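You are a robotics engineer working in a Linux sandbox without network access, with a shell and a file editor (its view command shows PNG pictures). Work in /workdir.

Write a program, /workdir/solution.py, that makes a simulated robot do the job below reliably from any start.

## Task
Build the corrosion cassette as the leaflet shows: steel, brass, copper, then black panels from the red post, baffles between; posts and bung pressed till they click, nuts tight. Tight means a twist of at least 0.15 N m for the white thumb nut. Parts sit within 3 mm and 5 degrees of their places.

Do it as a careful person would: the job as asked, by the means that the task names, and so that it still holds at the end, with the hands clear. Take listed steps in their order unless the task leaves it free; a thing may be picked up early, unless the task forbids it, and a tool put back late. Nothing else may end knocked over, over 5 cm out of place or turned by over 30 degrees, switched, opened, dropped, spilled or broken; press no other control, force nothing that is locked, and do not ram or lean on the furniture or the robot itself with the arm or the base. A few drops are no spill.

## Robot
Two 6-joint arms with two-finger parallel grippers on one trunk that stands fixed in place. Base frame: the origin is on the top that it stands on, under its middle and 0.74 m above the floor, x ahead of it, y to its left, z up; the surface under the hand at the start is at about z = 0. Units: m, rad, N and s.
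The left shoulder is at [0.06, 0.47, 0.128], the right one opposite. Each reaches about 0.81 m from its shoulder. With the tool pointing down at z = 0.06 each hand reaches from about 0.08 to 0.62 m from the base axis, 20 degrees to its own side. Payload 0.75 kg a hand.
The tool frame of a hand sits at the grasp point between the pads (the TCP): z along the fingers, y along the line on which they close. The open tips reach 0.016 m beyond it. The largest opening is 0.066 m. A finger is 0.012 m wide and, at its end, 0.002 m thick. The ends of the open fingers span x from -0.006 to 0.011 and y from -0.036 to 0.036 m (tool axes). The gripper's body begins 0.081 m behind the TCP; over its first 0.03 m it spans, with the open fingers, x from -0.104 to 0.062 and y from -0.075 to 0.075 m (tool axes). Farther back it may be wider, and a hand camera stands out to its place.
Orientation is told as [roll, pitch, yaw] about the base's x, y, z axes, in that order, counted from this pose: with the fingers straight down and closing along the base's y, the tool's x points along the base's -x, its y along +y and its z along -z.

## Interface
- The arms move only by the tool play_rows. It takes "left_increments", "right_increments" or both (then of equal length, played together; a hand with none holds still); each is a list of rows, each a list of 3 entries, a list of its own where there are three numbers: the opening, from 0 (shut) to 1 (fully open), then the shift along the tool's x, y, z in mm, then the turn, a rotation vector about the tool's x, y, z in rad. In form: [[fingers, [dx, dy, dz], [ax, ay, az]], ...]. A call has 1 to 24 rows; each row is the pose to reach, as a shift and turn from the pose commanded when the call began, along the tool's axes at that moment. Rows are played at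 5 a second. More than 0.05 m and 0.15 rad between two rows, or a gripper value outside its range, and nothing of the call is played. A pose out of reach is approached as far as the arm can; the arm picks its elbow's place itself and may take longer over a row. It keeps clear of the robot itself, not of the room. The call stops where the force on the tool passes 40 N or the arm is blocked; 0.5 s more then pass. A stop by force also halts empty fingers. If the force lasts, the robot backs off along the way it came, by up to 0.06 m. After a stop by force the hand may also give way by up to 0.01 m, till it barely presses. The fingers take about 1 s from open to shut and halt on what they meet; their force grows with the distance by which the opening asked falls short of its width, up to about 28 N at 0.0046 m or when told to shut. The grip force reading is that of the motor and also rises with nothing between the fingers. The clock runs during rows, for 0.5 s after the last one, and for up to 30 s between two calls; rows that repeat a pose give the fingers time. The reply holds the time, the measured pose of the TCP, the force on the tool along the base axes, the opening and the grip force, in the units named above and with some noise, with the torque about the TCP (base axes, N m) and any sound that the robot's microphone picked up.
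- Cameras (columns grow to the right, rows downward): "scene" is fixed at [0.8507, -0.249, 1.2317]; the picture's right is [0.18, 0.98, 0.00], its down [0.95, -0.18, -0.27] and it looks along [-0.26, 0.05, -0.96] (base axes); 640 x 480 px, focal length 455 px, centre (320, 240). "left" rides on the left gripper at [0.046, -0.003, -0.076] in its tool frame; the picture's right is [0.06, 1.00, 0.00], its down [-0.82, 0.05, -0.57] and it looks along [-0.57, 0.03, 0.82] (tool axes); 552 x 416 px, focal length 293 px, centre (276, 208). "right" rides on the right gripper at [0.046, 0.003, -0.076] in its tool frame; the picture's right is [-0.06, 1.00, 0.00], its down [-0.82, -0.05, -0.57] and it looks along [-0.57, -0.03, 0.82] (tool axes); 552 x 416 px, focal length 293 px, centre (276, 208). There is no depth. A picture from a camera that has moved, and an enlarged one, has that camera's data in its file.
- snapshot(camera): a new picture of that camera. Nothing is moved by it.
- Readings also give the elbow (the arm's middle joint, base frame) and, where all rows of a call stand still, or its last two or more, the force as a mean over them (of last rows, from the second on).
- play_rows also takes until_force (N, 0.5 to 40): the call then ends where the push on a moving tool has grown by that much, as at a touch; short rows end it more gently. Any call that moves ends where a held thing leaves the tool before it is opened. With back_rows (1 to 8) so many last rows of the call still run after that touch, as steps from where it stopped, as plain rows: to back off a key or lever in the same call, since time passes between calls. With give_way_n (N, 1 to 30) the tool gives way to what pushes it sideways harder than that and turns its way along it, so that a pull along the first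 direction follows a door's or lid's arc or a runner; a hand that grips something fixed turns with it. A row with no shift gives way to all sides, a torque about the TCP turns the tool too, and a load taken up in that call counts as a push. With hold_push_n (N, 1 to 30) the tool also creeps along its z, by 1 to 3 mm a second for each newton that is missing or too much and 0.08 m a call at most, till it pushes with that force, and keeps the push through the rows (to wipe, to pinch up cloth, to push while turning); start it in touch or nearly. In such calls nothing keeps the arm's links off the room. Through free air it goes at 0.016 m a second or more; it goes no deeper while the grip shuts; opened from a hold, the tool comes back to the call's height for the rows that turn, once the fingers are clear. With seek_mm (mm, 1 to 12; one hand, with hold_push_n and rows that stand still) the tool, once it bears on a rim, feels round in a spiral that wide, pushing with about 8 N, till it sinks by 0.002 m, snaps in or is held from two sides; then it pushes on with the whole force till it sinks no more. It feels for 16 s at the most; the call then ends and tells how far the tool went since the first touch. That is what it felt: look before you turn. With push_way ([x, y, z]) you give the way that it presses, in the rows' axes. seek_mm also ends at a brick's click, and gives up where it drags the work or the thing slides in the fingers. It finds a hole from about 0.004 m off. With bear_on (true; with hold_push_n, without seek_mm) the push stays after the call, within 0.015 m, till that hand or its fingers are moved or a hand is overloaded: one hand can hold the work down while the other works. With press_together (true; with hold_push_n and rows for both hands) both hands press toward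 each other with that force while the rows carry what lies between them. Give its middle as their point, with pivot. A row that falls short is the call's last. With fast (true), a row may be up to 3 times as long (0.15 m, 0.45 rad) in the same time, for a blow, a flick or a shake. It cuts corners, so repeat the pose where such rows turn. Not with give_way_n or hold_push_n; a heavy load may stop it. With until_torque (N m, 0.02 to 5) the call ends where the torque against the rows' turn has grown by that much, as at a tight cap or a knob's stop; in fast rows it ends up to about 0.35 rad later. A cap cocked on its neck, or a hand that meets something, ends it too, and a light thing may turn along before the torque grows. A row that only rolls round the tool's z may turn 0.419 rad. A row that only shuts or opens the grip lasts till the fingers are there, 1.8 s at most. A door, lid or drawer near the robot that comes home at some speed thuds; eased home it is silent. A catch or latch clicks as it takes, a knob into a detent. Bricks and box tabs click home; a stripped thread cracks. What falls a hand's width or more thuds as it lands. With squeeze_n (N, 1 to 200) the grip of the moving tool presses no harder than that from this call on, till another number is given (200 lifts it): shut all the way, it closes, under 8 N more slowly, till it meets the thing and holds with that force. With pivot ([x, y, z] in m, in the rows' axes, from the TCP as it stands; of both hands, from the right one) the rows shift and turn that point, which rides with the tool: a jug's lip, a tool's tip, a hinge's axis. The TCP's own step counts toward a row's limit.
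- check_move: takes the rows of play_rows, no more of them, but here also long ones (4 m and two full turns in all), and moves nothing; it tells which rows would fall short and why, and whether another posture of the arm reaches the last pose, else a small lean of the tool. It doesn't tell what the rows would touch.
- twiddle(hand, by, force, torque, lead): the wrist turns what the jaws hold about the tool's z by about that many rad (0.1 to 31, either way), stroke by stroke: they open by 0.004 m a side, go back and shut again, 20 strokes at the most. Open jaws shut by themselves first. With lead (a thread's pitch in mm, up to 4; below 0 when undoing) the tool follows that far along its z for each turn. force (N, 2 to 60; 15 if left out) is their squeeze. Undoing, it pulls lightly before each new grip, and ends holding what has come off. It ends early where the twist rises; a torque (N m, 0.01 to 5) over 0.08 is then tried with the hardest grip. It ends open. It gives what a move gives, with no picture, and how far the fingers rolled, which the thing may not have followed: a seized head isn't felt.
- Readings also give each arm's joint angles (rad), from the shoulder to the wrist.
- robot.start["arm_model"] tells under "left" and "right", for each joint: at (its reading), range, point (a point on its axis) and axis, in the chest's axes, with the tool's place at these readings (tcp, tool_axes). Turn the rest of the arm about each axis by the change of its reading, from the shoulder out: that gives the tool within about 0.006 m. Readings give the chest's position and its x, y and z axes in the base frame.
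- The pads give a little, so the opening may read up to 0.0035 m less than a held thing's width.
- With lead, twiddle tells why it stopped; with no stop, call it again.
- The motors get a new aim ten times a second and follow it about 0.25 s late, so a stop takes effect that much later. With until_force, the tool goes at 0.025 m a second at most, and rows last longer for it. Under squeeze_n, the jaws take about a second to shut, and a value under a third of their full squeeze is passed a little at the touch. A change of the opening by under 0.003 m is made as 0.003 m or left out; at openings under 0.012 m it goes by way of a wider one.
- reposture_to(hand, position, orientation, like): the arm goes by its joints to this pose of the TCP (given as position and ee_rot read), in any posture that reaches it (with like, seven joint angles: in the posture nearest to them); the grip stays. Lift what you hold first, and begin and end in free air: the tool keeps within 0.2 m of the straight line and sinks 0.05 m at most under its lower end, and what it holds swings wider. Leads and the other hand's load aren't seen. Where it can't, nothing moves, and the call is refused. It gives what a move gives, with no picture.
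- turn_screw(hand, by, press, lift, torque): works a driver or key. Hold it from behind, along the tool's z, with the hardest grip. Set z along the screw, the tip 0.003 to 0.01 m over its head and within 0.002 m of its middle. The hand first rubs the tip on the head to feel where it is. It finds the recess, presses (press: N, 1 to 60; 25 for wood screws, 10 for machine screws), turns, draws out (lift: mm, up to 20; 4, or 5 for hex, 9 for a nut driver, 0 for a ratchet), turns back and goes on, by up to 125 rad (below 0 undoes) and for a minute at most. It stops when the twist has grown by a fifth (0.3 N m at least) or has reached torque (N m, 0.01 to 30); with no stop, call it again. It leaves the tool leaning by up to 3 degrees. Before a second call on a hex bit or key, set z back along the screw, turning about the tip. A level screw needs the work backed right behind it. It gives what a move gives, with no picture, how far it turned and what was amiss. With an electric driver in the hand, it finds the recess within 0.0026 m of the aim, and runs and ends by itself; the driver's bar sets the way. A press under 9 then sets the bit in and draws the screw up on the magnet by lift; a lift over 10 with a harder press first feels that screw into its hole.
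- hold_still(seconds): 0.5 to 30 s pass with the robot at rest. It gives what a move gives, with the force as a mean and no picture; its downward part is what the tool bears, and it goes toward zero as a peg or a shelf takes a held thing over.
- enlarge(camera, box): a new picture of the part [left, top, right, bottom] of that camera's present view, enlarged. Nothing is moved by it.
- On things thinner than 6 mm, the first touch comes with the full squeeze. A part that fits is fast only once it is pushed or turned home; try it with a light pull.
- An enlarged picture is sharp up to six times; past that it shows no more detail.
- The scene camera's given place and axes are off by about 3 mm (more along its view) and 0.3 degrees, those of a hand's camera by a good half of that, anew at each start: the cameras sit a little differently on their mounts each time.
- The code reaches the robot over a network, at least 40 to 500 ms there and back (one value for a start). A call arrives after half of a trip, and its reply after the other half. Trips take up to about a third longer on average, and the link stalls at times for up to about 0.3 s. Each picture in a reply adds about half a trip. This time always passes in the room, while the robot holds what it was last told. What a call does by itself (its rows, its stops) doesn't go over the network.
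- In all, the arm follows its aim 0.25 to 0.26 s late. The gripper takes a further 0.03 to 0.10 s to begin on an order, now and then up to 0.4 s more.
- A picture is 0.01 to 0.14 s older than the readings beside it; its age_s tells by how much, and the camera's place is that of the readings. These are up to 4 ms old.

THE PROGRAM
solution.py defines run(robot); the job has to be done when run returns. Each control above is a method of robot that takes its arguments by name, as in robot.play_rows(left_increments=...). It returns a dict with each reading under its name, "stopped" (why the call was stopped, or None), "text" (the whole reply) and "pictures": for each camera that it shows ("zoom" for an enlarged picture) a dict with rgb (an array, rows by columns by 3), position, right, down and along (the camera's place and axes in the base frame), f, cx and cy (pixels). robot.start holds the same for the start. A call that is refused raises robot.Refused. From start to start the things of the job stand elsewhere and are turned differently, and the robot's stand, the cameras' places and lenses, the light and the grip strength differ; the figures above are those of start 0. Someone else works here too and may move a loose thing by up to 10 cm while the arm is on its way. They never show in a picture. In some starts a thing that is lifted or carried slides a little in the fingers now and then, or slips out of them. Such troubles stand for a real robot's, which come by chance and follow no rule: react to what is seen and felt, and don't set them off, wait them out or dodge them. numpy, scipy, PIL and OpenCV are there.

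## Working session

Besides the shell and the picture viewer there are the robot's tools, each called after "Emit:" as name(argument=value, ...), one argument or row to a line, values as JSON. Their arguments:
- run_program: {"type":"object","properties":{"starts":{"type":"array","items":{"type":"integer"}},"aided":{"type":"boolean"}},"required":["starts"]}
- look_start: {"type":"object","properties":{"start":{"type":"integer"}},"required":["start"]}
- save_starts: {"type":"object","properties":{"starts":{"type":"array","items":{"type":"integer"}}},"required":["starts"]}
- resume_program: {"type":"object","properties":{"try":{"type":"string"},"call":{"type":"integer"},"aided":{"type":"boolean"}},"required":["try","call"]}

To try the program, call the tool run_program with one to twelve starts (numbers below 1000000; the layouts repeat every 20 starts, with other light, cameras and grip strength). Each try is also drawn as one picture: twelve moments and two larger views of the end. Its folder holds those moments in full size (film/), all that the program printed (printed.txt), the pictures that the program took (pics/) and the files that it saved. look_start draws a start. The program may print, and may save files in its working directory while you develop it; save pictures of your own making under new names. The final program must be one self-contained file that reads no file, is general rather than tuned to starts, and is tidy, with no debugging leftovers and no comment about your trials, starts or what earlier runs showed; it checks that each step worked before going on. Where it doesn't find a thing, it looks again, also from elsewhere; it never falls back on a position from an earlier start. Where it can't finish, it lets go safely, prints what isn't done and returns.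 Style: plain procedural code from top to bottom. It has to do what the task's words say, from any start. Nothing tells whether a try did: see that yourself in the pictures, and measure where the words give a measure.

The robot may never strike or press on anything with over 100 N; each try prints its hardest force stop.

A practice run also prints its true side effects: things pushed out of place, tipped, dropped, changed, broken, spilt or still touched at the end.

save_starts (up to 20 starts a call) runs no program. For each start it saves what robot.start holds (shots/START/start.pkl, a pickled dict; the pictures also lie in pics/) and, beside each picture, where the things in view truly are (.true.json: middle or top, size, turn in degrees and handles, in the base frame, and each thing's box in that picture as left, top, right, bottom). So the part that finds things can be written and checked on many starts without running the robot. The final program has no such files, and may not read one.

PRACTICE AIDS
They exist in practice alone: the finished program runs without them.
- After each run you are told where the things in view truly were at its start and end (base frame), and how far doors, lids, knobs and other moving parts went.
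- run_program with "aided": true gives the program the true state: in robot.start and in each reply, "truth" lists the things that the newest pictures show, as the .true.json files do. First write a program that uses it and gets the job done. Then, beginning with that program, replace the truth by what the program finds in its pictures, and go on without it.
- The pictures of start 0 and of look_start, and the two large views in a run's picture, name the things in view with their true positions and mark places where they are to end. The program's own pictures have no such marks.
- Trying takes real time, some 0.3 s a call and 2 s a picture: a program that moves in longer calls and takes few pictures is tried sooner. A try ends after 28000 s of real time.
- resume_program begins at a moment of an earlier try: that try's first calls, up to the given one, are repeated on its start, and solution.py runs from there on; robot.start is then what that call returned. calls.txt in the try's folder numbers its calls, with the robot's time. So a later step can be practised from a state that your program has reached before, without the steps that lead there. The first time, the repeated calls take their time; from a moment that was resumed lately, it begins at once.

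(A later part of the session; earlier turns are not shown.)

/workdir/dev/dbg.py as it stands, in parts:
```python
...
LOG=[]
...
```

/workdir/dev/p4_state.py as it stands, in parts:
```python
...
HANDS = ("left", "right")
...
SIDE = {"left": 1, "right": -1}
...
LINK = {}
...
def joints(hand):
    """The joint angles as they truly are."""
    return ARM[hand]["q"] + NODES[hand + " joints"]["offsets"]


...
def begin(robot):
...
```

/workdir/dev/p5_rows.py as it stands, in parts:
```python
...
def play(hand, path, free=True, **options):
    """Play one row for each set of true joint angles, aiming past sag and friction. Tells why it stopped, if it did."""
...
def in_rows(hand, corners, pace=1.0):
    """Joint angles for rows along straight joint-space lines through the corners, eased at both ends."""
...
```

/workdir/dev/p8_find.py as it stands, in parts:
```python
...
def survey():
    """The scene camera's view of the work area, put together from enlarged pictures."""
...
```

```bash
cd /workdir/dev; cat p6_room.py p7_look.py p8_find.py; cat dbg.py u.py mk.sh lay.py t9.py t10.py e5.py
```

```text
# ---------------------------------------------------------------- the room: what stands where, and how much space is left

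GRID_CORNER, GRID_SIZE = np.array([-0.05, -0.8]), (900, 1600)
REACHES = np.array([0, 1, 2, 3, 5, 7, 10, 14, 20, 30, 45, 65], np.int16)
ROOM = {}
FINGER_SKINS = [np.r_[near[near[:, 2] > -20 * MM], far[far[:, 2] <= -20 * MM]]
                for near, far in ((skin(finger, 6), skin(finger, 14)) for finger in FINGERS)]
GRIPPER_SKIN = skin(GRIPPER, 22)


def things(but=(), held=True):
    """The shapes and frames of everything that is known to be there."""
    return [(node["form"], where(name)) for name, node in NODES.items()
            if node.get("known") and name not in but and (held or node["parent"] not in HANDS)]


def finger_things(hand, forms=FINGERS):
    return [(form, where(hand) @ frame(p=side * ARM[hand]["width"] / 2 * Y)) for form, side in zip(forms, (-1, 1))]


def arm_things(hand):
    _, elbow, wrist, _ = chain(hand, joints(hand))
    ends = ((ARM[hand]["shoulder"], elbow), (elbow, wrist))
    return (finger_things(hand) + [(GRIPPER, where(hand))]
            + [(form, frame(swing(Z, b - a), a)) for form, (a, b) in zip(LINKS, ends)])


def map_room(but=()):
    """Draw the heights of all that stands still, and the greatest height within each of several reaches."""
    heights = np.zeros(GRID_SIZE, np.int16)
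    for form, T in things(but, held=False):
        for body in form["solids"]:
            corners = (apply(T, body["corners"])[:, :2] - GRID_CORNER) / MM
            low, high = np.clip([np.floor(corners.min(0)), np.ceil(corners.max(0)) + 1], 0, GRID_SIZE).astype(int)
            cells = np.stack(np.mgrid[low[0]:high[0], low[1]:high[1]], -1) * MM + GRID_CORNER
            normals = body["planes"][:, :3] @ T[:3, :3].T + 1e-9 * Z
            limits = (normals @ T[:3, 3] - body["planes"][:, 3] - cells @ normals[:, :2].T) / normals[:, 2]
            top, bottom = limits[..., normals[:, 2] > 0].min(-1), limits[..., normals[:, 2] < 0].max(-1)
            patch = heights[low[0]:high[0], low[1]:high[1]]
            patch[:] = np.maximum(patch, np.where(top > bottom, np.rint(top / MM), 0))
    layers = [heights]
    for reach in range(1, REACHES[-1] + 1):
        heights = cv2.dilate(heights, cv2.getStructuringElement(cv2.MORPH_RECT if reach % 2 else cv2.MORPH_CROSS, (3, 3)))
        if reach in REACHES:
            layers.append(heights)
    ROOM["relief"] = np.stack(layers, -1).reshape(-1, len(REACHES))


def relief_at(points):
    cells = np.clip(np.rint((points[..., :2] - GRID_CORNER) / MM).astype(np.int32), 0, np.subtract(GRID_SIZE, 1))
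    return ROOM["relief"].take(cells[..., 0] * GRID_SIZE[1] + cells[..., 1], 0)


def room_at(points):
    """About how far each point is from all that stands still; below zero it is inside."""
    above = np.rint(points[..., 2:] / MM).astype(np.int16) - relief_at(points)
    return np.minimum(above, REACHES).max(-1) * MM


def hand_points(opening):
    """Points on a hand, in its tool frame, and the room that each needs round it."""
    fingers = np.concatenate([points + side * opening / 2 * Y for points, side in zip(FINGER_SKINS, (-1, 1))])
    points = np.r_[fingers, GRIPPER_SKIN]
    return points, np.interp(points[:, 2], [-0.12, -0.075, -0.02], [8 * MM, 4 * MM, 0])


def link_points(hand, q):
    _, elbow, wrist, _ = chain(hand, q)
    shoulder = ARM[hand]["shoulder"]
    return np.stack([shoulder + s * (elbow - shoulder) for s in np.linspace(0.4, 1, 5)]
                    + [elbow + s * (wrist - elbow) for s in np.linspace(0.125, 1, 8)], -2)


def load_points(hand):
    """The same as hand_points for the hand as it is now, with what it holds."""
    points, needs = hand_points(max(ARM[hand]["width"], ARM[hand]["opening"]))
    if ARM[hand]["holds"]:
        node = NODES[ARM[hand]["holds"]]
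        more = apply(node["T"], node["kind"]["skin"])
        points, needs = np.r_[points, more], np.r_[needs, np.zeros(len(more))]
    return points, needs


def room_for(hand, q):
    """The least room round an arm and its load, the other arm included, at each set of joint angles."""
    points, needs = load_points(hand)
    links = link_points(hand, q)
    points = np.concatenate([apply(tool_at(hand, q), points), links], -2)
    needs = np.r_[needs, np.full(links.shape[-2], 0.04)]
    room = np.minimum(room_at(points), 0.78 - np.abs(points[..., 1]))
    other = OTHER[hand]
    tree = cKDTree(apply(where(other), load_points(other)[0]))
    room = np.minimum(room, tree.query(points, distance_upper_bound=0.07)[0] - 3 * MM)
    tree = cKDTree(link_points(other, joints(other)))
    room = np.minimum(room, tree.query(points, distance_upper_bound=0.11)[0] - 0.04)
    return (room - needs).min(-1)


# ---------------------------------------------------------------- measuring with the cameras

def plain_view(camera):
    """The whole field of a camera as it stands, without taking a picture."""
    picture = LINK["robot"].start["pictures"][camera]
    return dict(rgb=picture["rgb"], T=where(camera + " lens"), f=picture["f"],
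                centre=np.array([picture["cx"], picture["cy"]]) - 0.5)


def take_picture(camera, corners=None):
    """A new picture, enlarged to hold the given pixels of the whole field."""
    size = np.array(plain_view(camera)["rgb"].shape[1::-1])
    low, high = (0 * size, size) if corners is None else (corners.min(0).clip(0, size), corners.max(0).clip(0, size))
    half = max(1 / 6, ((high - low) / size).max()) * size / 2
    if half[0] > 0.45 * size[0]:
        picture = call("snapshot", camera=camera)["pictures"][camera]
    else:
        middle = np.clip((low + high) / 2, half, size - half)
        edges = np.rint(np.r_[middle - half, middle + half]).astype(int).tolist()
        picture = call("enlarge", camera=camera, box=edges)["pictures"]["zoom"]
    creep = np.eye(4) if camera == "scene" else inv(ARM[camera]["read"] @ ARM[camera]["mount"]) @ camera_frame(picture)
    return dict(view_of(picture, where(camera + " lens") @ creep), camera=camera, creep=creep)


def picture_of(camera, points, margin=0.012):
    around = (points[:, None] + margin * np.r_[np.eye(3), -np.eye(3)]).reshape(-1, 3)
    return take_picture(camera, project(plain_view(camera), around))


def screens_for(camera, but):
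    """All that may hide something from a camera."""
    out = things(but)
    for hand in HANDS:
        out += finger_things(hand) if hand == camera else arm_things(hand)
    return out


def group_of(name):
    """A thing's own shape with the parts that sit fast on it."""
    names = [other for other, node in NODES.items() if node["parent"] == name and node.get("fast")]
    return [name] + names, [(NODES[name]["form"], np.eye(4))] + [(NODES[n]["form"], NODES[n]["T"]) for n in names]


def try_fit(name, view, spread=0, parts=None, screens=None):
    """Fit a thing to a picture without believing it yet."""
    lens = view["camera"] + " lens"
    view["T"] = where(lens) @ view["creep"]
    names, parts = ([name], parts) if parts else group_of(name)
    prior = 2 * spread_against(name, lens) + doubt(0.5, 0.2) + spread
    screens = screens_for(view["camera"], names) if screens is None else screens
    T, information, share, count = fit([view], parts, where(name), prior, screens)
    step = step_of(inv(where(name)) @ T)
    return dict(name=name, lens=lens, T=T, step=step, information=information, share=share, count=count,
                pull=(information + np.linalg.inv(prior)) @ step)


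def believe(found):
    """Take a fit into the belief; no picture is trusted to better than about a tenth of a millimetre."""
    soften = np.linalg.inv(np.eye(6) + found["information"] @ doubt(0.12, 0.08))
    learn(sway_against(found["name"], found["lens"]), soften @ found["information"], soften @ found["pull"])


def measure(name, view, least=0.6):
    """Measure a thing in a picture: True if it is there, False if not, None if it is out of sight."""
    found = try_fit(name, view)
    if found["count"] < 25:
        return None
    if found["share"] >= least:
        believe(found)
    return found["share"] >= least


def corners_of(name):
    return apply(where(name), NODES[name]["form"]["corners"])


def learn_lens(hand):
    """The open fingertips show where the lens sits on its hand."""
    parts = [(form, inv(where(hand)) @ T) for form, T in finger_things(hand, FINGERTIPS)]
    found = try_fit(hand, take_picture(hand), parts=parts, screens=[])
    if found["share"] > 0.5:
        believe(found)


# ---------------------------------------------------------------- finding things by their colours

TABLE = np.array([0.79, 0.765, 0.69])
COLOURS = dict(  # ranges of hue, saturation and value, once the table has been given its own colour
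    red=(-12, 13, 0.4, 1, 0.2, 2), green=(105, 158, 0.2, 1, 0.15, 2), orange=(16, 38, 0.33, 1, 0.5, 2),
    blue=(200, 230, 0.28, 1, 0.2, 2), purple=(238, 310, 0.25, 1, 0.15, 2), teal=(165, 196, 0.24, 1, 0.25, 2),
    brass=(42, 66, 0.42, 1, 0.2, 2), copper=(10, 30, 0.45, 1, 0.1, 1), black=(0, 360, 0, 1, 0, 0.26),
    white=(0, 360, 0, 0.075, 0.66, 2), steel=(0, 360, 0, 0.3, 0.26, 0.72), grey=(150, 290, 0, 0.2, 0.3, 0.72),
    paper=(0, 360, 0, 0.07, 0.55, 2), table=(25, 70, 0.07, 0.25, 0.55, 2), dark=(0, 360, 0, 1, 0, 0.62))
WORK_AREA = np.array([(x, y, 0) for x in np.arange(0.2, 0.75, 0.02) for y in np.arange(-0.66, 0.67, 0.02)])


def survey():
    """The scene camera's view of the work area, put together from enlarged pictures."""
    zoom, tile = 3.2, np.array([200, 150])
    whole = take_picture("scene")
    rgb = cv2.resize(whole["rgb"], None, fx=zoom, fy=zoom, interpolation=cv2.INTER_CUBIC)
    centre = (whole["centre"] + 0.5) * zoom - 0.5
    pixels = project(whole, WORK_AREA)
    pixels = pixels[inside(whole, pixels)]
    first = np.floor(pixels.min(0))
    for cell in np.unique((pixels - first) // (tile - 4), axis=0):
        part = take_picture("scene", first + cell * (tile - 4) + [0 * tile, tile])
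        scale = zoom * whole["f"] / part["f"]
        warp = np.c_[scale * np.eye(2), centre - scale * part["centre"]]
        cv2.warpAffine(part["rgb"], warp, rgb.shape[1::-1], rgb, cv2.INTER_LINEAR, cv2.BORDER_TRANSPARENT)
    view = dict(whole, rgb=rgb, f=zoom * whole["f"], centre=centre)
    balance(view)
    return view


def balance(view):
    """Give a view its colours as hue, saturation and value, by the colour of the table in it."""
    pixels = project(view, WORK_AREA)
    colours = sample(view["rgb"], pixels[None, inside(view, pixels)])[0]
    colours = colours[colours[:, 0] >= np.median(colours[:, 0]) * 0.85]
    white = np.median(colours, 0) / TABLE
    smooth = cv2.GaussianBlur(view["rgb"], (0, 0), 0.8)
    view["hsv"] = cv2.cvtColor((smooth / white).astype(np.float32), cv2.COLOR_RGB2HSV)
    view["masks"] = {}


def mask_of(view, colour):
    if colour not in view["masks"]:
        h0, h1, s0, s1, v0, v1 = COLOURS[colour]
        h, s, v = cv2.split(view["hsv"])
        mask = ((h - h0) % 360 <= h1 - h0) & (s >= s0) & (s <= s1) & (v >= v0) & (v <= v1)
        view["masks"][colour] = cv2.GaussianBlur(mask.astype(np.float32), (0, 0), view["f"] * 0.6 * MM)
    return view["masks"][colour]


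def crop(view, points):
    """The part of a large view round these points."""
    pixels = project(view, points)
    x0, y0 = np.clip(pixels.min(0) - 80, 0, np.array(view["rgb"].shape[1::-1]) - 20).astype(int)
    x1, y1 = np.maximum(pixels.max(0) + 80, [x0 + 20, y0 + 20]).astype(int)
    rgb = view["rgb"][y0:y1, x0:x1]
    return dict(view, rgb=rgb, tone=tone_of(rgb), blurred={}, centre=view["centre"] - [x0, y0])


def likeness(view, pattern, frames):
    """How well a pattern of (points, colour, weight) matches the view at each frame; at most one."""
    total = 0
    for points, colour, weight in pattern:
        pixels = project(view, apply(frames, points))
        total = total + weight * (sample(mask_of(view, colour), pixels)[..., 0] * inside(view, pixels, 0)).mean(-1)
    return total / sum(weight for _, _, weight in pattern if weight > 0)


def hunt(view, pattern, poses, size, rest=None, most=8):
    """Search the work area for a pattern in any of the poses, turned about the upright. Best frames first."""
    points, colour, _ = pattern[0]
    rows, columns = np.nonzero(mask_of(view, colour)[::2, ::2] > 0.5)
    spots = on_level(view, np.c_[columns, rows] * 2, 0.02)
    pixels = np.c_[columns, rows][(np.abs(spots - WORK_AREA.mean(0)) < [0.34, 0.72, 1]).all(1)] * 2
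    if not len(pixels):
        return []
    count = 12000
    frames = frame(about(Z, RANDOM.uniform(0, 2 * np.pi, count))) @ poses[RANDOM.integers(len(poses), size=count)]
    anchors = apply(frames, points[RANDOM.integers(len(points), size=count), None])[:, 0]
    spots = on_level(view, pixels[RANDOM.integers(len(pixels), size=count)], anchors[:, 2:])
    frames = moved(frames, (spots - anchors) * [1, 1, 0])
    for step, keep in ((0, 400), (8, 250), (6, 150), (4, 100), (3, 80), (2, 60), (1.5, 60), (1, 60), (0.6, 60)):
        tries = np.repeat(frames[:, None], 14 if step else 1, 1)
        noise = RANDOM.normal(size=tries.shape[:2] + (3,)) * step * MM
        noise[:, 0] = 0
        tries[..., :3, :3] = about(Z, noise[..., 2] / size) @ tries[..., :3, :3]
        tries[..., :2, 3] += noise[..., :2]
        tries = rest(tries) if rest else tries
        scores = likeness(view, pattern, tries.reshape(-1, 4, 4)).reshape(tries.shape[:2])
        frames, scores = tries[np.arange(len(tries)), scores.argmax(1)], scores.max(1)
        order = np.argsort(-scores)
        cells = np.c_[frames[order, :2, 3] // (0.7 * size), np.rint(frames[order, :3, :3].reshape(-1, 9) * 1.4)]
        order = order[np.sort(np.unique(cells, axis=0, return_index=True)[1])][:keep]
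        frames, scores = frames[order], scores[order]
    return list(zip(frames, scores))[:most]


def patch(xs, ys, zs):
    return np.array([(x, y, z) for x in xs for y in ys for z in zs]) * MM


def set_fixture(name, form, view, pattern, pose, size):
    """Find one of the large things that stand flat on the table."""
    for T, score in hunt(view, pattern, pose[None], size, most=3):
        set_node(name, T, upright_doubt(T, [8, 8, 0.15], [0.03, 0.03, 2]), form=form, known=score > 0.45)
        if NODES[name]["known"] and measure(name, crop(view, corners_of(name)), 0.45):
            return True
        NODES[name]["known"] = False
    return False


def find_fixtures(view):
    """Find the base by its rings, the two boards by their colours and the leaflet by its paper."""
    base = [(ring_points(13.4, 18, -148) * MM, "red", 1), (ring_points(13.4, 18, 148) * MM, "green", 1),
            (ring_points(9.4, 18, -80, -48) * MM, "orange", 1), (patch(range(-120, 121, 30), (-55, 0, 55), [18]), "table", -1)]
    rim = np.r_[patch((-88, 88), range(-120, 190, 20), [6]), patch(range(-80, 81, 20), (188,), [6])]
    beyond = np.r_[patch((-104, 104), range(-120, 190, 20), [0]), patch(range(-80, 81, 20), (-146, 204), [0])]
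    rack = [(rim, "teal", 2), (beyond, "teal", -2), (patch((18, 30, 42), [152], (30, 42)), "purple", 0.5)]
    board = [(patch([x], [y], range(28, 85, 6)), colour, 1) for (x, y), colour in zip(CUPS, ("red", "green"))]
    board += [(patch(range(-135, 136, 15), (-6, 6), [26]), "table", -1), (patch(range(-135, 136, 15), (-6, 6), [26]), "blue", -1)]
    border = np.r_[patch([0], (-205, 205), range(10, 290, 20)), patch([0], range(-200, 201, 20), (6, 292))]
    beyond = np.r_[patch([0], (-220, 220), range(10, 200, 20)), patch([0], range(-200, 201, 20), (-14,))]
    leaflet = [(apply(SHEET, border), "paper", 2), (apply(SHEET, beyond), "table", 1),
               (apply(SHEET, patch([0], range(45, 190, 20), (25, 40, 55))), "dark", 1)]
    return all([set_fixture("base", BASE, view, base, np.eye(4), 0.15), set_fixture("rack", RACK, view, rack, np.eye(4), 0.15),
                set_fixture("board", BOARD, view, board, np.eye(4), 0.1),
                set_fixture("leaflet", LEAFLET, view, leaflet, np.eye(4), 0.2)])


# ---- dev logging
import pickle, time, copy
LOG=[]
_call=call
def call(control,**a):
    r=_call(control,**a)
    e=dict(name=control,tag=LINK.get('tag'),args=a,r={k:v for k,v in r.items() if k!='pictures'},n=len(LOG),last={k:v for k,v in LINK['reply'].items() if k not in('pictures','text','truth')})
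    e['pics']={k:{**p,'rgb':cv2.imencode('.jpg',p['rgb'][:,:,::-1],[1,96])[1]} for k,p in r.get('pictures',{}).items()} or None
    e['arm']={h:{k:copy.copy(ARM[h][k]) for k in('q','aim','lag','lead','opening','holds')} for h in HANDS}
    e['where']={k:where(k) for k in NODES if 'joints' not in k}
    LOG.append(e);return r
def save(): pickle.dump(dict(log=LOG,start=LINK['robot'].start),open('log.pkl','wb'))
def tag(t): LINK['tag']=t
import glob,pickle,types,sys
from PIL import Image
from scipy.optimize import least_squares
for _f in sorted(glob.glob('/workdir/dev/p[0-9]*.py')): exec(compile(open(_f).read(),_f,'exec'))
np.set_printoptions(linewidth=200,suppress=True,precision=2)
def load(run):
    f=sorted(glob.glob(f'/workdir/runs/{run}*/log.pkl'))[0]
    D=pickle.load(open(f,'rb'));begin(types.SimpleNamespace(start=D['start']));return D['log']
def pic(e):
    p=dict(list(e['pics'].values())[0])
    if p['rgb'].ndim<3: p['rgb']=cv2.imdecode(p['rgb'],1)[:,:,::-1].copy()
    return p
def vw(e): return view_of(pic(e),e['where'][e['args']['camera']+' lens'])
def sheet(ims,name='a',cols=3,scale=1):
    ims=[cv2.resize(i,None,fx=scale,fy=scale,interpolation=cv2.INTER_AREA if scale<1 else cv2.INTER_CUBIC) if scale!=1 else i for i in ims]
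    h=max(i.shape[0] for i in ims);w=max(i.shape[1] for i in ims)
    W=np.zeros((h*((len(ims)+cols-1)//cols),w*cols,3),np.uint8)
    for k,i in enumerate(ims):
        W[h*(k//cols):h*(k//cols)+i.shape[0],w*(k%cols):w*(k%cols)+i.shape[1]]=i
    Image.fromarray(W).save('/workdir/pics/'+name+'.png')
def overlay(view,things,screens=(),scale=1,col=(255,0,255),im=None):
    if im is None: im=cv2.resize(view['rgb'],None,fx=scale,fy=scale,interpolation=cv2.INTER_CUBIC).copy()
    pts,_=visible_edges(view,things,screens,4000)
    for u in project(view,pts):
        cv2.circle(im,tuple(np.rint((u+0.5)*scale-0.5).astype(int).tolist()),0 if scale<2 else 1,col,-1)
    return im
def label(im,t):
    im=np.ascontiguousarray(im);cv2.putText(im,str(t),(4,16),0,.5,(0,0,0),3);cv2.putText(im,str(t),(4,16),0,.5,(255,255,0),1);return im
def plot(series,name='a',w=700,h=200,cols=2):
    ims=[]
    for title,ys in series:
        im=np.full((h,w,3),255,np.uint8);lo=min(np.min(y) for y in ys);hi=max(np.max(y) for y in ys)+1e-9
        for y,c in zip(ys,[(255,0,0),(0,0,255),(0,160,0),(0,0,0)]):
            P=np.c_[np.linspace(5,w-5,len(y)),h-5-(np.array(y)-lo)/(hi-lo)*(h-25)].astype(np.int32)
            cv2.polylines(im,[P],False,c,1,cv2.LINE_AA)
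            for p in P: cv2.circle(im,tuple(p.tolist()),2,c,-1)
        cv2.putText(im,f'{title} [{lo:.1f},{hi:.1f}]',(5,14),0,.5,(0,0,0));cv2.rectangle(im,(0,0),(w-1,h-1),(0,0,0));ims.append(im)
    sheet(ims,name,cols)
def scatter(series,name='a',w=420,h=300,cols=3):
    ims=[]
    for title,x,y in series:
        im=np.full((h,w,3),255,np.uint8);x=np.array(x);y=np.array(y)
        for a,b in zip(x,y): cv2.circle(im,(int(5+(a-x.min())/(np.ptp(x)+1e-9)*(w-10)),int(h-5-(b-y.min())/(np.ptp(y)+1e-9)*(h-25))),2,(200,0,0),-1)
        cv2.putText(im,f'{title} x[{x.min():.1f},{x.max():.1f}] y[{y.min():.1f},{y.max():.1f}]',(5,14),0,.45,(0,0,0));cv2.rectangle(im,(0,0),(w-1,h-1),(0,0,0));ims.append(im)
    sheet(ims,name,cols)
def shot(i): 
    s=pickle.load(open(f'/workdir/shots/{i}/start.pkl','rb'));begin(types.SimpleNamespace(start=s));return s
#!/bin/bash
# usage: mk.sh extra files...  -> ../solution.py
cd /workdir/dev; cat $(ls p[0-9]*.py) "$@" > ../solution.py; python3 -m pyflakes ../solution.py 2>/dev/null | head; python3 -c "import ast;ast.parse(open('../solution.py').read())"
import json,glob,numpy as np
def truth(i):
    out={}
    for f in glob.glob(f'/workdir/shots/{i%20}/pics/*.true.json'):
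        for t in json.load(open(f))['things']: out[(t['name'],tuple(t['centre']))]=t
    return list(out.values())
if __name__=='__main__':
  for i in range(20):
    b=[t for t in truth(i) if t['name']=='cassette base'][0]
    a=np.radians(b['yaw']);R=np.array([[np.cos(a),-np.sin(a)],[np.sin(a),np.cos(a)]]);c=np.array(b['centre'][:2])
    s=f"{i:2d} {c} {b['yaw']:5.0f} "
    for n,p in dict(red=(-148,0),green=(148,0),bung=(-80,-48),tag=(70,-52),s0=(-100,0),mid=(0,0),s10=(100,0)).items():
        q=c+R@np.array(p)/1000
        s+=f"{n} {np.hypot(*(q-[.06,.47]))*1000:.0f}/{np.hypot(*(q-[.06,-.47]))*1000:.0f} "
    print(s)
exec(open('u.py').read())
from lay import truth
def tf(t,dz): return frame(turn(Z,t['yaw']),np.array(t['centre'])-[0,0,dz*MM])
def setup(i):
    s=shot(i);v=view_of(s['pictures']['scene'],where('scene lens'));tr=truth(i)
    g=lambda n:[t for t in tr if t['name']==n]
    B=tf(g('cassette base')[0],16);K=tf(g('keeper bar')[0],20)
    if K[0,0]<0: K=K@frame(turn(Z,180))
    return s,v,tr,g,B,K
if __name__=='__main__':
  out={}
  for i in range(20):
    s,v,tr,g,B,K=setup(i)
    B2=fit([v],[(BASE,np.eye(4))],B,doubt(6,.5))[0];E=B2@inv(B)
    def col(T,P): return np.median(sample(v['rgb'],project(v,apply(E@T,np.array(P,float)*MM))[None])[0],0)
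    xx,yy=np.meshgrid(np.arange(330,700,10),np.arange(-600,600,10));tab=col(np.eye(4),np.c_[xx.ravel(),yy.ravel(),0*xx.ravel()])
    d=dict(base=col(B,[(x,y,18) for x in range(-100,100,20) for y in(-20,0,20)]),redring=col(B,ring_points(13.4,18,-148)),greenring=col(B,ring_points(13.4,18,148)),orange=col(B,ring_points(9.4,18,-80,-48)),
      keeper=col(K,[(x,0,26) for x in range(-100,100,10)]),nut=col(K,ring_points(9,27,6.5,52)),red=col(K,[(-121,52,z) for z in range(35,80,5)]),green=col(K,[(-58,52,z) for z in range(35,80,5)]),board=col(K,[(x,75,6) for x in range(30,160,10)]),
      rail=col(tf(g('slotted rail')[-1],11),[(x,0,18) for x in range(-100,100,7)]),tag=col(tf(g('purple lot tag')[0],21),[(x,0,38) for x in range(-15,16,3)]),rack=col(tf(g('purple lot tag')[0],27),[(x,y,6) for x in range(-100,-40,10) for y in(-20,0,20)]))
    for n in('steel panel','brass panel','copper panel','anodised panel','white baffle'): d[n]=col(tf(g(n)[0],30),[(0,y,z) for y in range(-18,19,6) for z in(42,48,54)])
    print(i,tab,d['nut'],d['base'],end=' | ' if i%2==0 else '\n')
    for n,c in d.items():
        b=np.float32(c/tab*[.80,.78,.66]);h=cv2.cvtColor(b[None,None],cv2.COLOR_RGB2HSV)[0,0];out.setdefault(n,[]).append(h)
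  for n,h in out.items():
    h=np.array(h);h[:,0]=np.where(h[:,0]>330,h[:,0]-360,h[:,0]);print(f'{n:15}',*[np.percentile(h[:,k],[0,15,50,85,100]) for k in range(3)])
exec(open('u.py').read())
from lay import truth
import time
def fake(i):
    s=shot(i);p=dict(s['pictures']['scene']);k=2
    p['rgb']=cv2.resize(p['rgb'],None,fx=k,fy=k,interpolation=cv2.INTER_CUBIC);p['f']*=k;p['cx']*=k;p['cy']*=k
    v=dict(view_of(p,where('scene lens')),camera='scene',creep=np.eye(4));balance(v);return s,v
if __name__=='__main__':
  print(len(hand_points(0)[0]),len(GRIPPER_SKIN))
  for i in range(20):
    t=time.time();s,v=fake(i);find_fixtures(v);o=f'{i} '
    tr={t['name']:t for t in truth(i)}
    for n,m,l in(('base','cassette base',(0,0,0)),('rack','purple lot tag',(30,152,0)),('board','keeper bar',(0,0,0)),('leaflet',None,(0,0,0))):
        if not NODES.get(n,{}).get('known'): o+=n+' LOST ';continue
        T=where(n)@shift(*l)
        o+=f"{n} {np.round((T[:2,3]-(tr[m]['centre'][:2] if m else 0))*1e3)} {(heading(T[:3,0])-(tr[m]['yaw'] if m else 0)+90)%180-90:.1f} "
    print(o,round(time.time()-t,1))

def goto(h,T):
    q=joints_to(h,T)
    s=play(h,in_rows(h,np.array([joints(h),q])));print('bend %.2f miss %.1f'%(q[2],miss_of(h,T)*1000),s or '')
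def tiles():
    v=view_of(LINK['robot'].start['pictures']['scene'],where('scene lens'))
    call('snapshot',camera='scene')
    for x in(.25,.43,.61):
      for y in(-.45,-.225,0,.225,.45):
        c=np.array([x,y,.02]);u=project(v,c);r=v['f']*.17/np.linalg.norm(c-v['T'][:3,3])
        u=np.clip(u,[r,.75*r],[640-r,480-.75*r])
        call('enlarge',camera='scene',box=[int(x) for x in(u[0]-r,u[1]-.75*r,u[0]+r,u[1]+.75*r)])
def run(robot):
    begin(robot)
    try:
        for h in HANDS:
            q=joints(h).copy();q[1]-=.25;q[2]+=.1
            play(h,in_rows(h,np.array([joints(h),q,[SIDE[h]*.45,-.3,2.0,0,1.3,0]])))
        tag('tiles');tiles();tag(None)
        if LINK['robot'].start['pictures']['scene']['f']<521 and LINK['robot'].start['pictures']['scene']['f']>519:
          h='right'
          for bend in(.8,.5,.35,.25):
            T0=tool_at(h,[.3,1.15-bend/2,bend,0,1.7,0.3]);goto(h,T0);E=[];F=[]
            for i in range(8):
                T=moved(T0,np.array([0,0,-.012 if i%2 else 0])+np.cross(Z,unit(T0[:3,3]-ARM[h]['shoulder']))*RANDOM.normal()*.004)
                o=[]
                for k in range(4):
                    s=play(h,line_to(h,T));o.append((where(h)[:3,3]-T[:3,3])*1e3);F.append(np.linalg.norm(LINK['reply'][h+'_wrist_force']))
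                    if s: print(s)
                E.append(o)
            print(np.round(np.sqrt((np.array(E)**2).mean(0)),1).tolist(),'F',round(max(F)))
          print(np.round(ARM[h]['lag']*1e3,1))
    finally: save()
```

View /workdir/start0/pics/000_scene.png

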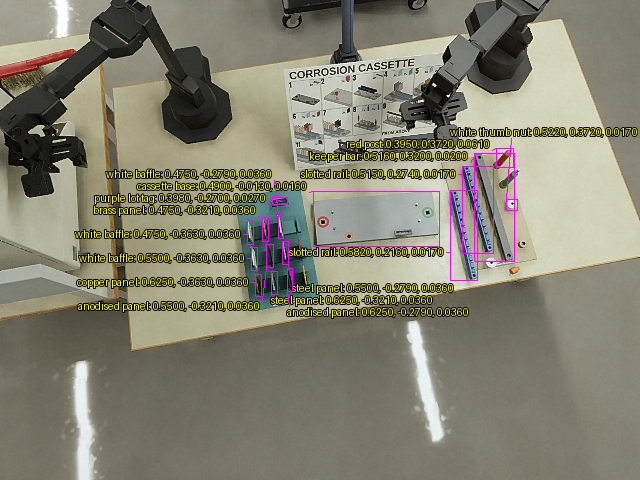

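```bash
cd /workdir/dev; cat > e6.py <<'EOF'


def run(robot):
    begin(robot)
    for h in HANDS:
        q=joints(h).copy();q[1]-=.25;q[2]+=.1
        play(h,in_rows(h,np.array([joints(h),q,[SIDE[h]*.45,-.3,2.0,0,1.3,0]])))
    v=survey()
    pickle.dump(dict(rgb=cv2.imencode('.jpg',v['rgb'][:,:,::-1],[1,97])[1],f=v['f'],centre=v['centre'],T=v['T'],start=robot.start,last={k:v for k,v in LINK['reply'].items() if k!='pictures'},n=len(LOG)),open('survey.pkl','wb'))
EOF
./mk.sh dbg.py e6.py; ls ../runs; du -sh ../runs; df -h /workdir | tail -1
```

```text
002_start0
003_start0
004_start0
004_start9
005_start9
006_start12
006_start9
007_start9
008_start9
009_start9
332M	../runs
/dev/vda        252G  1.8G   80G   3% /
```

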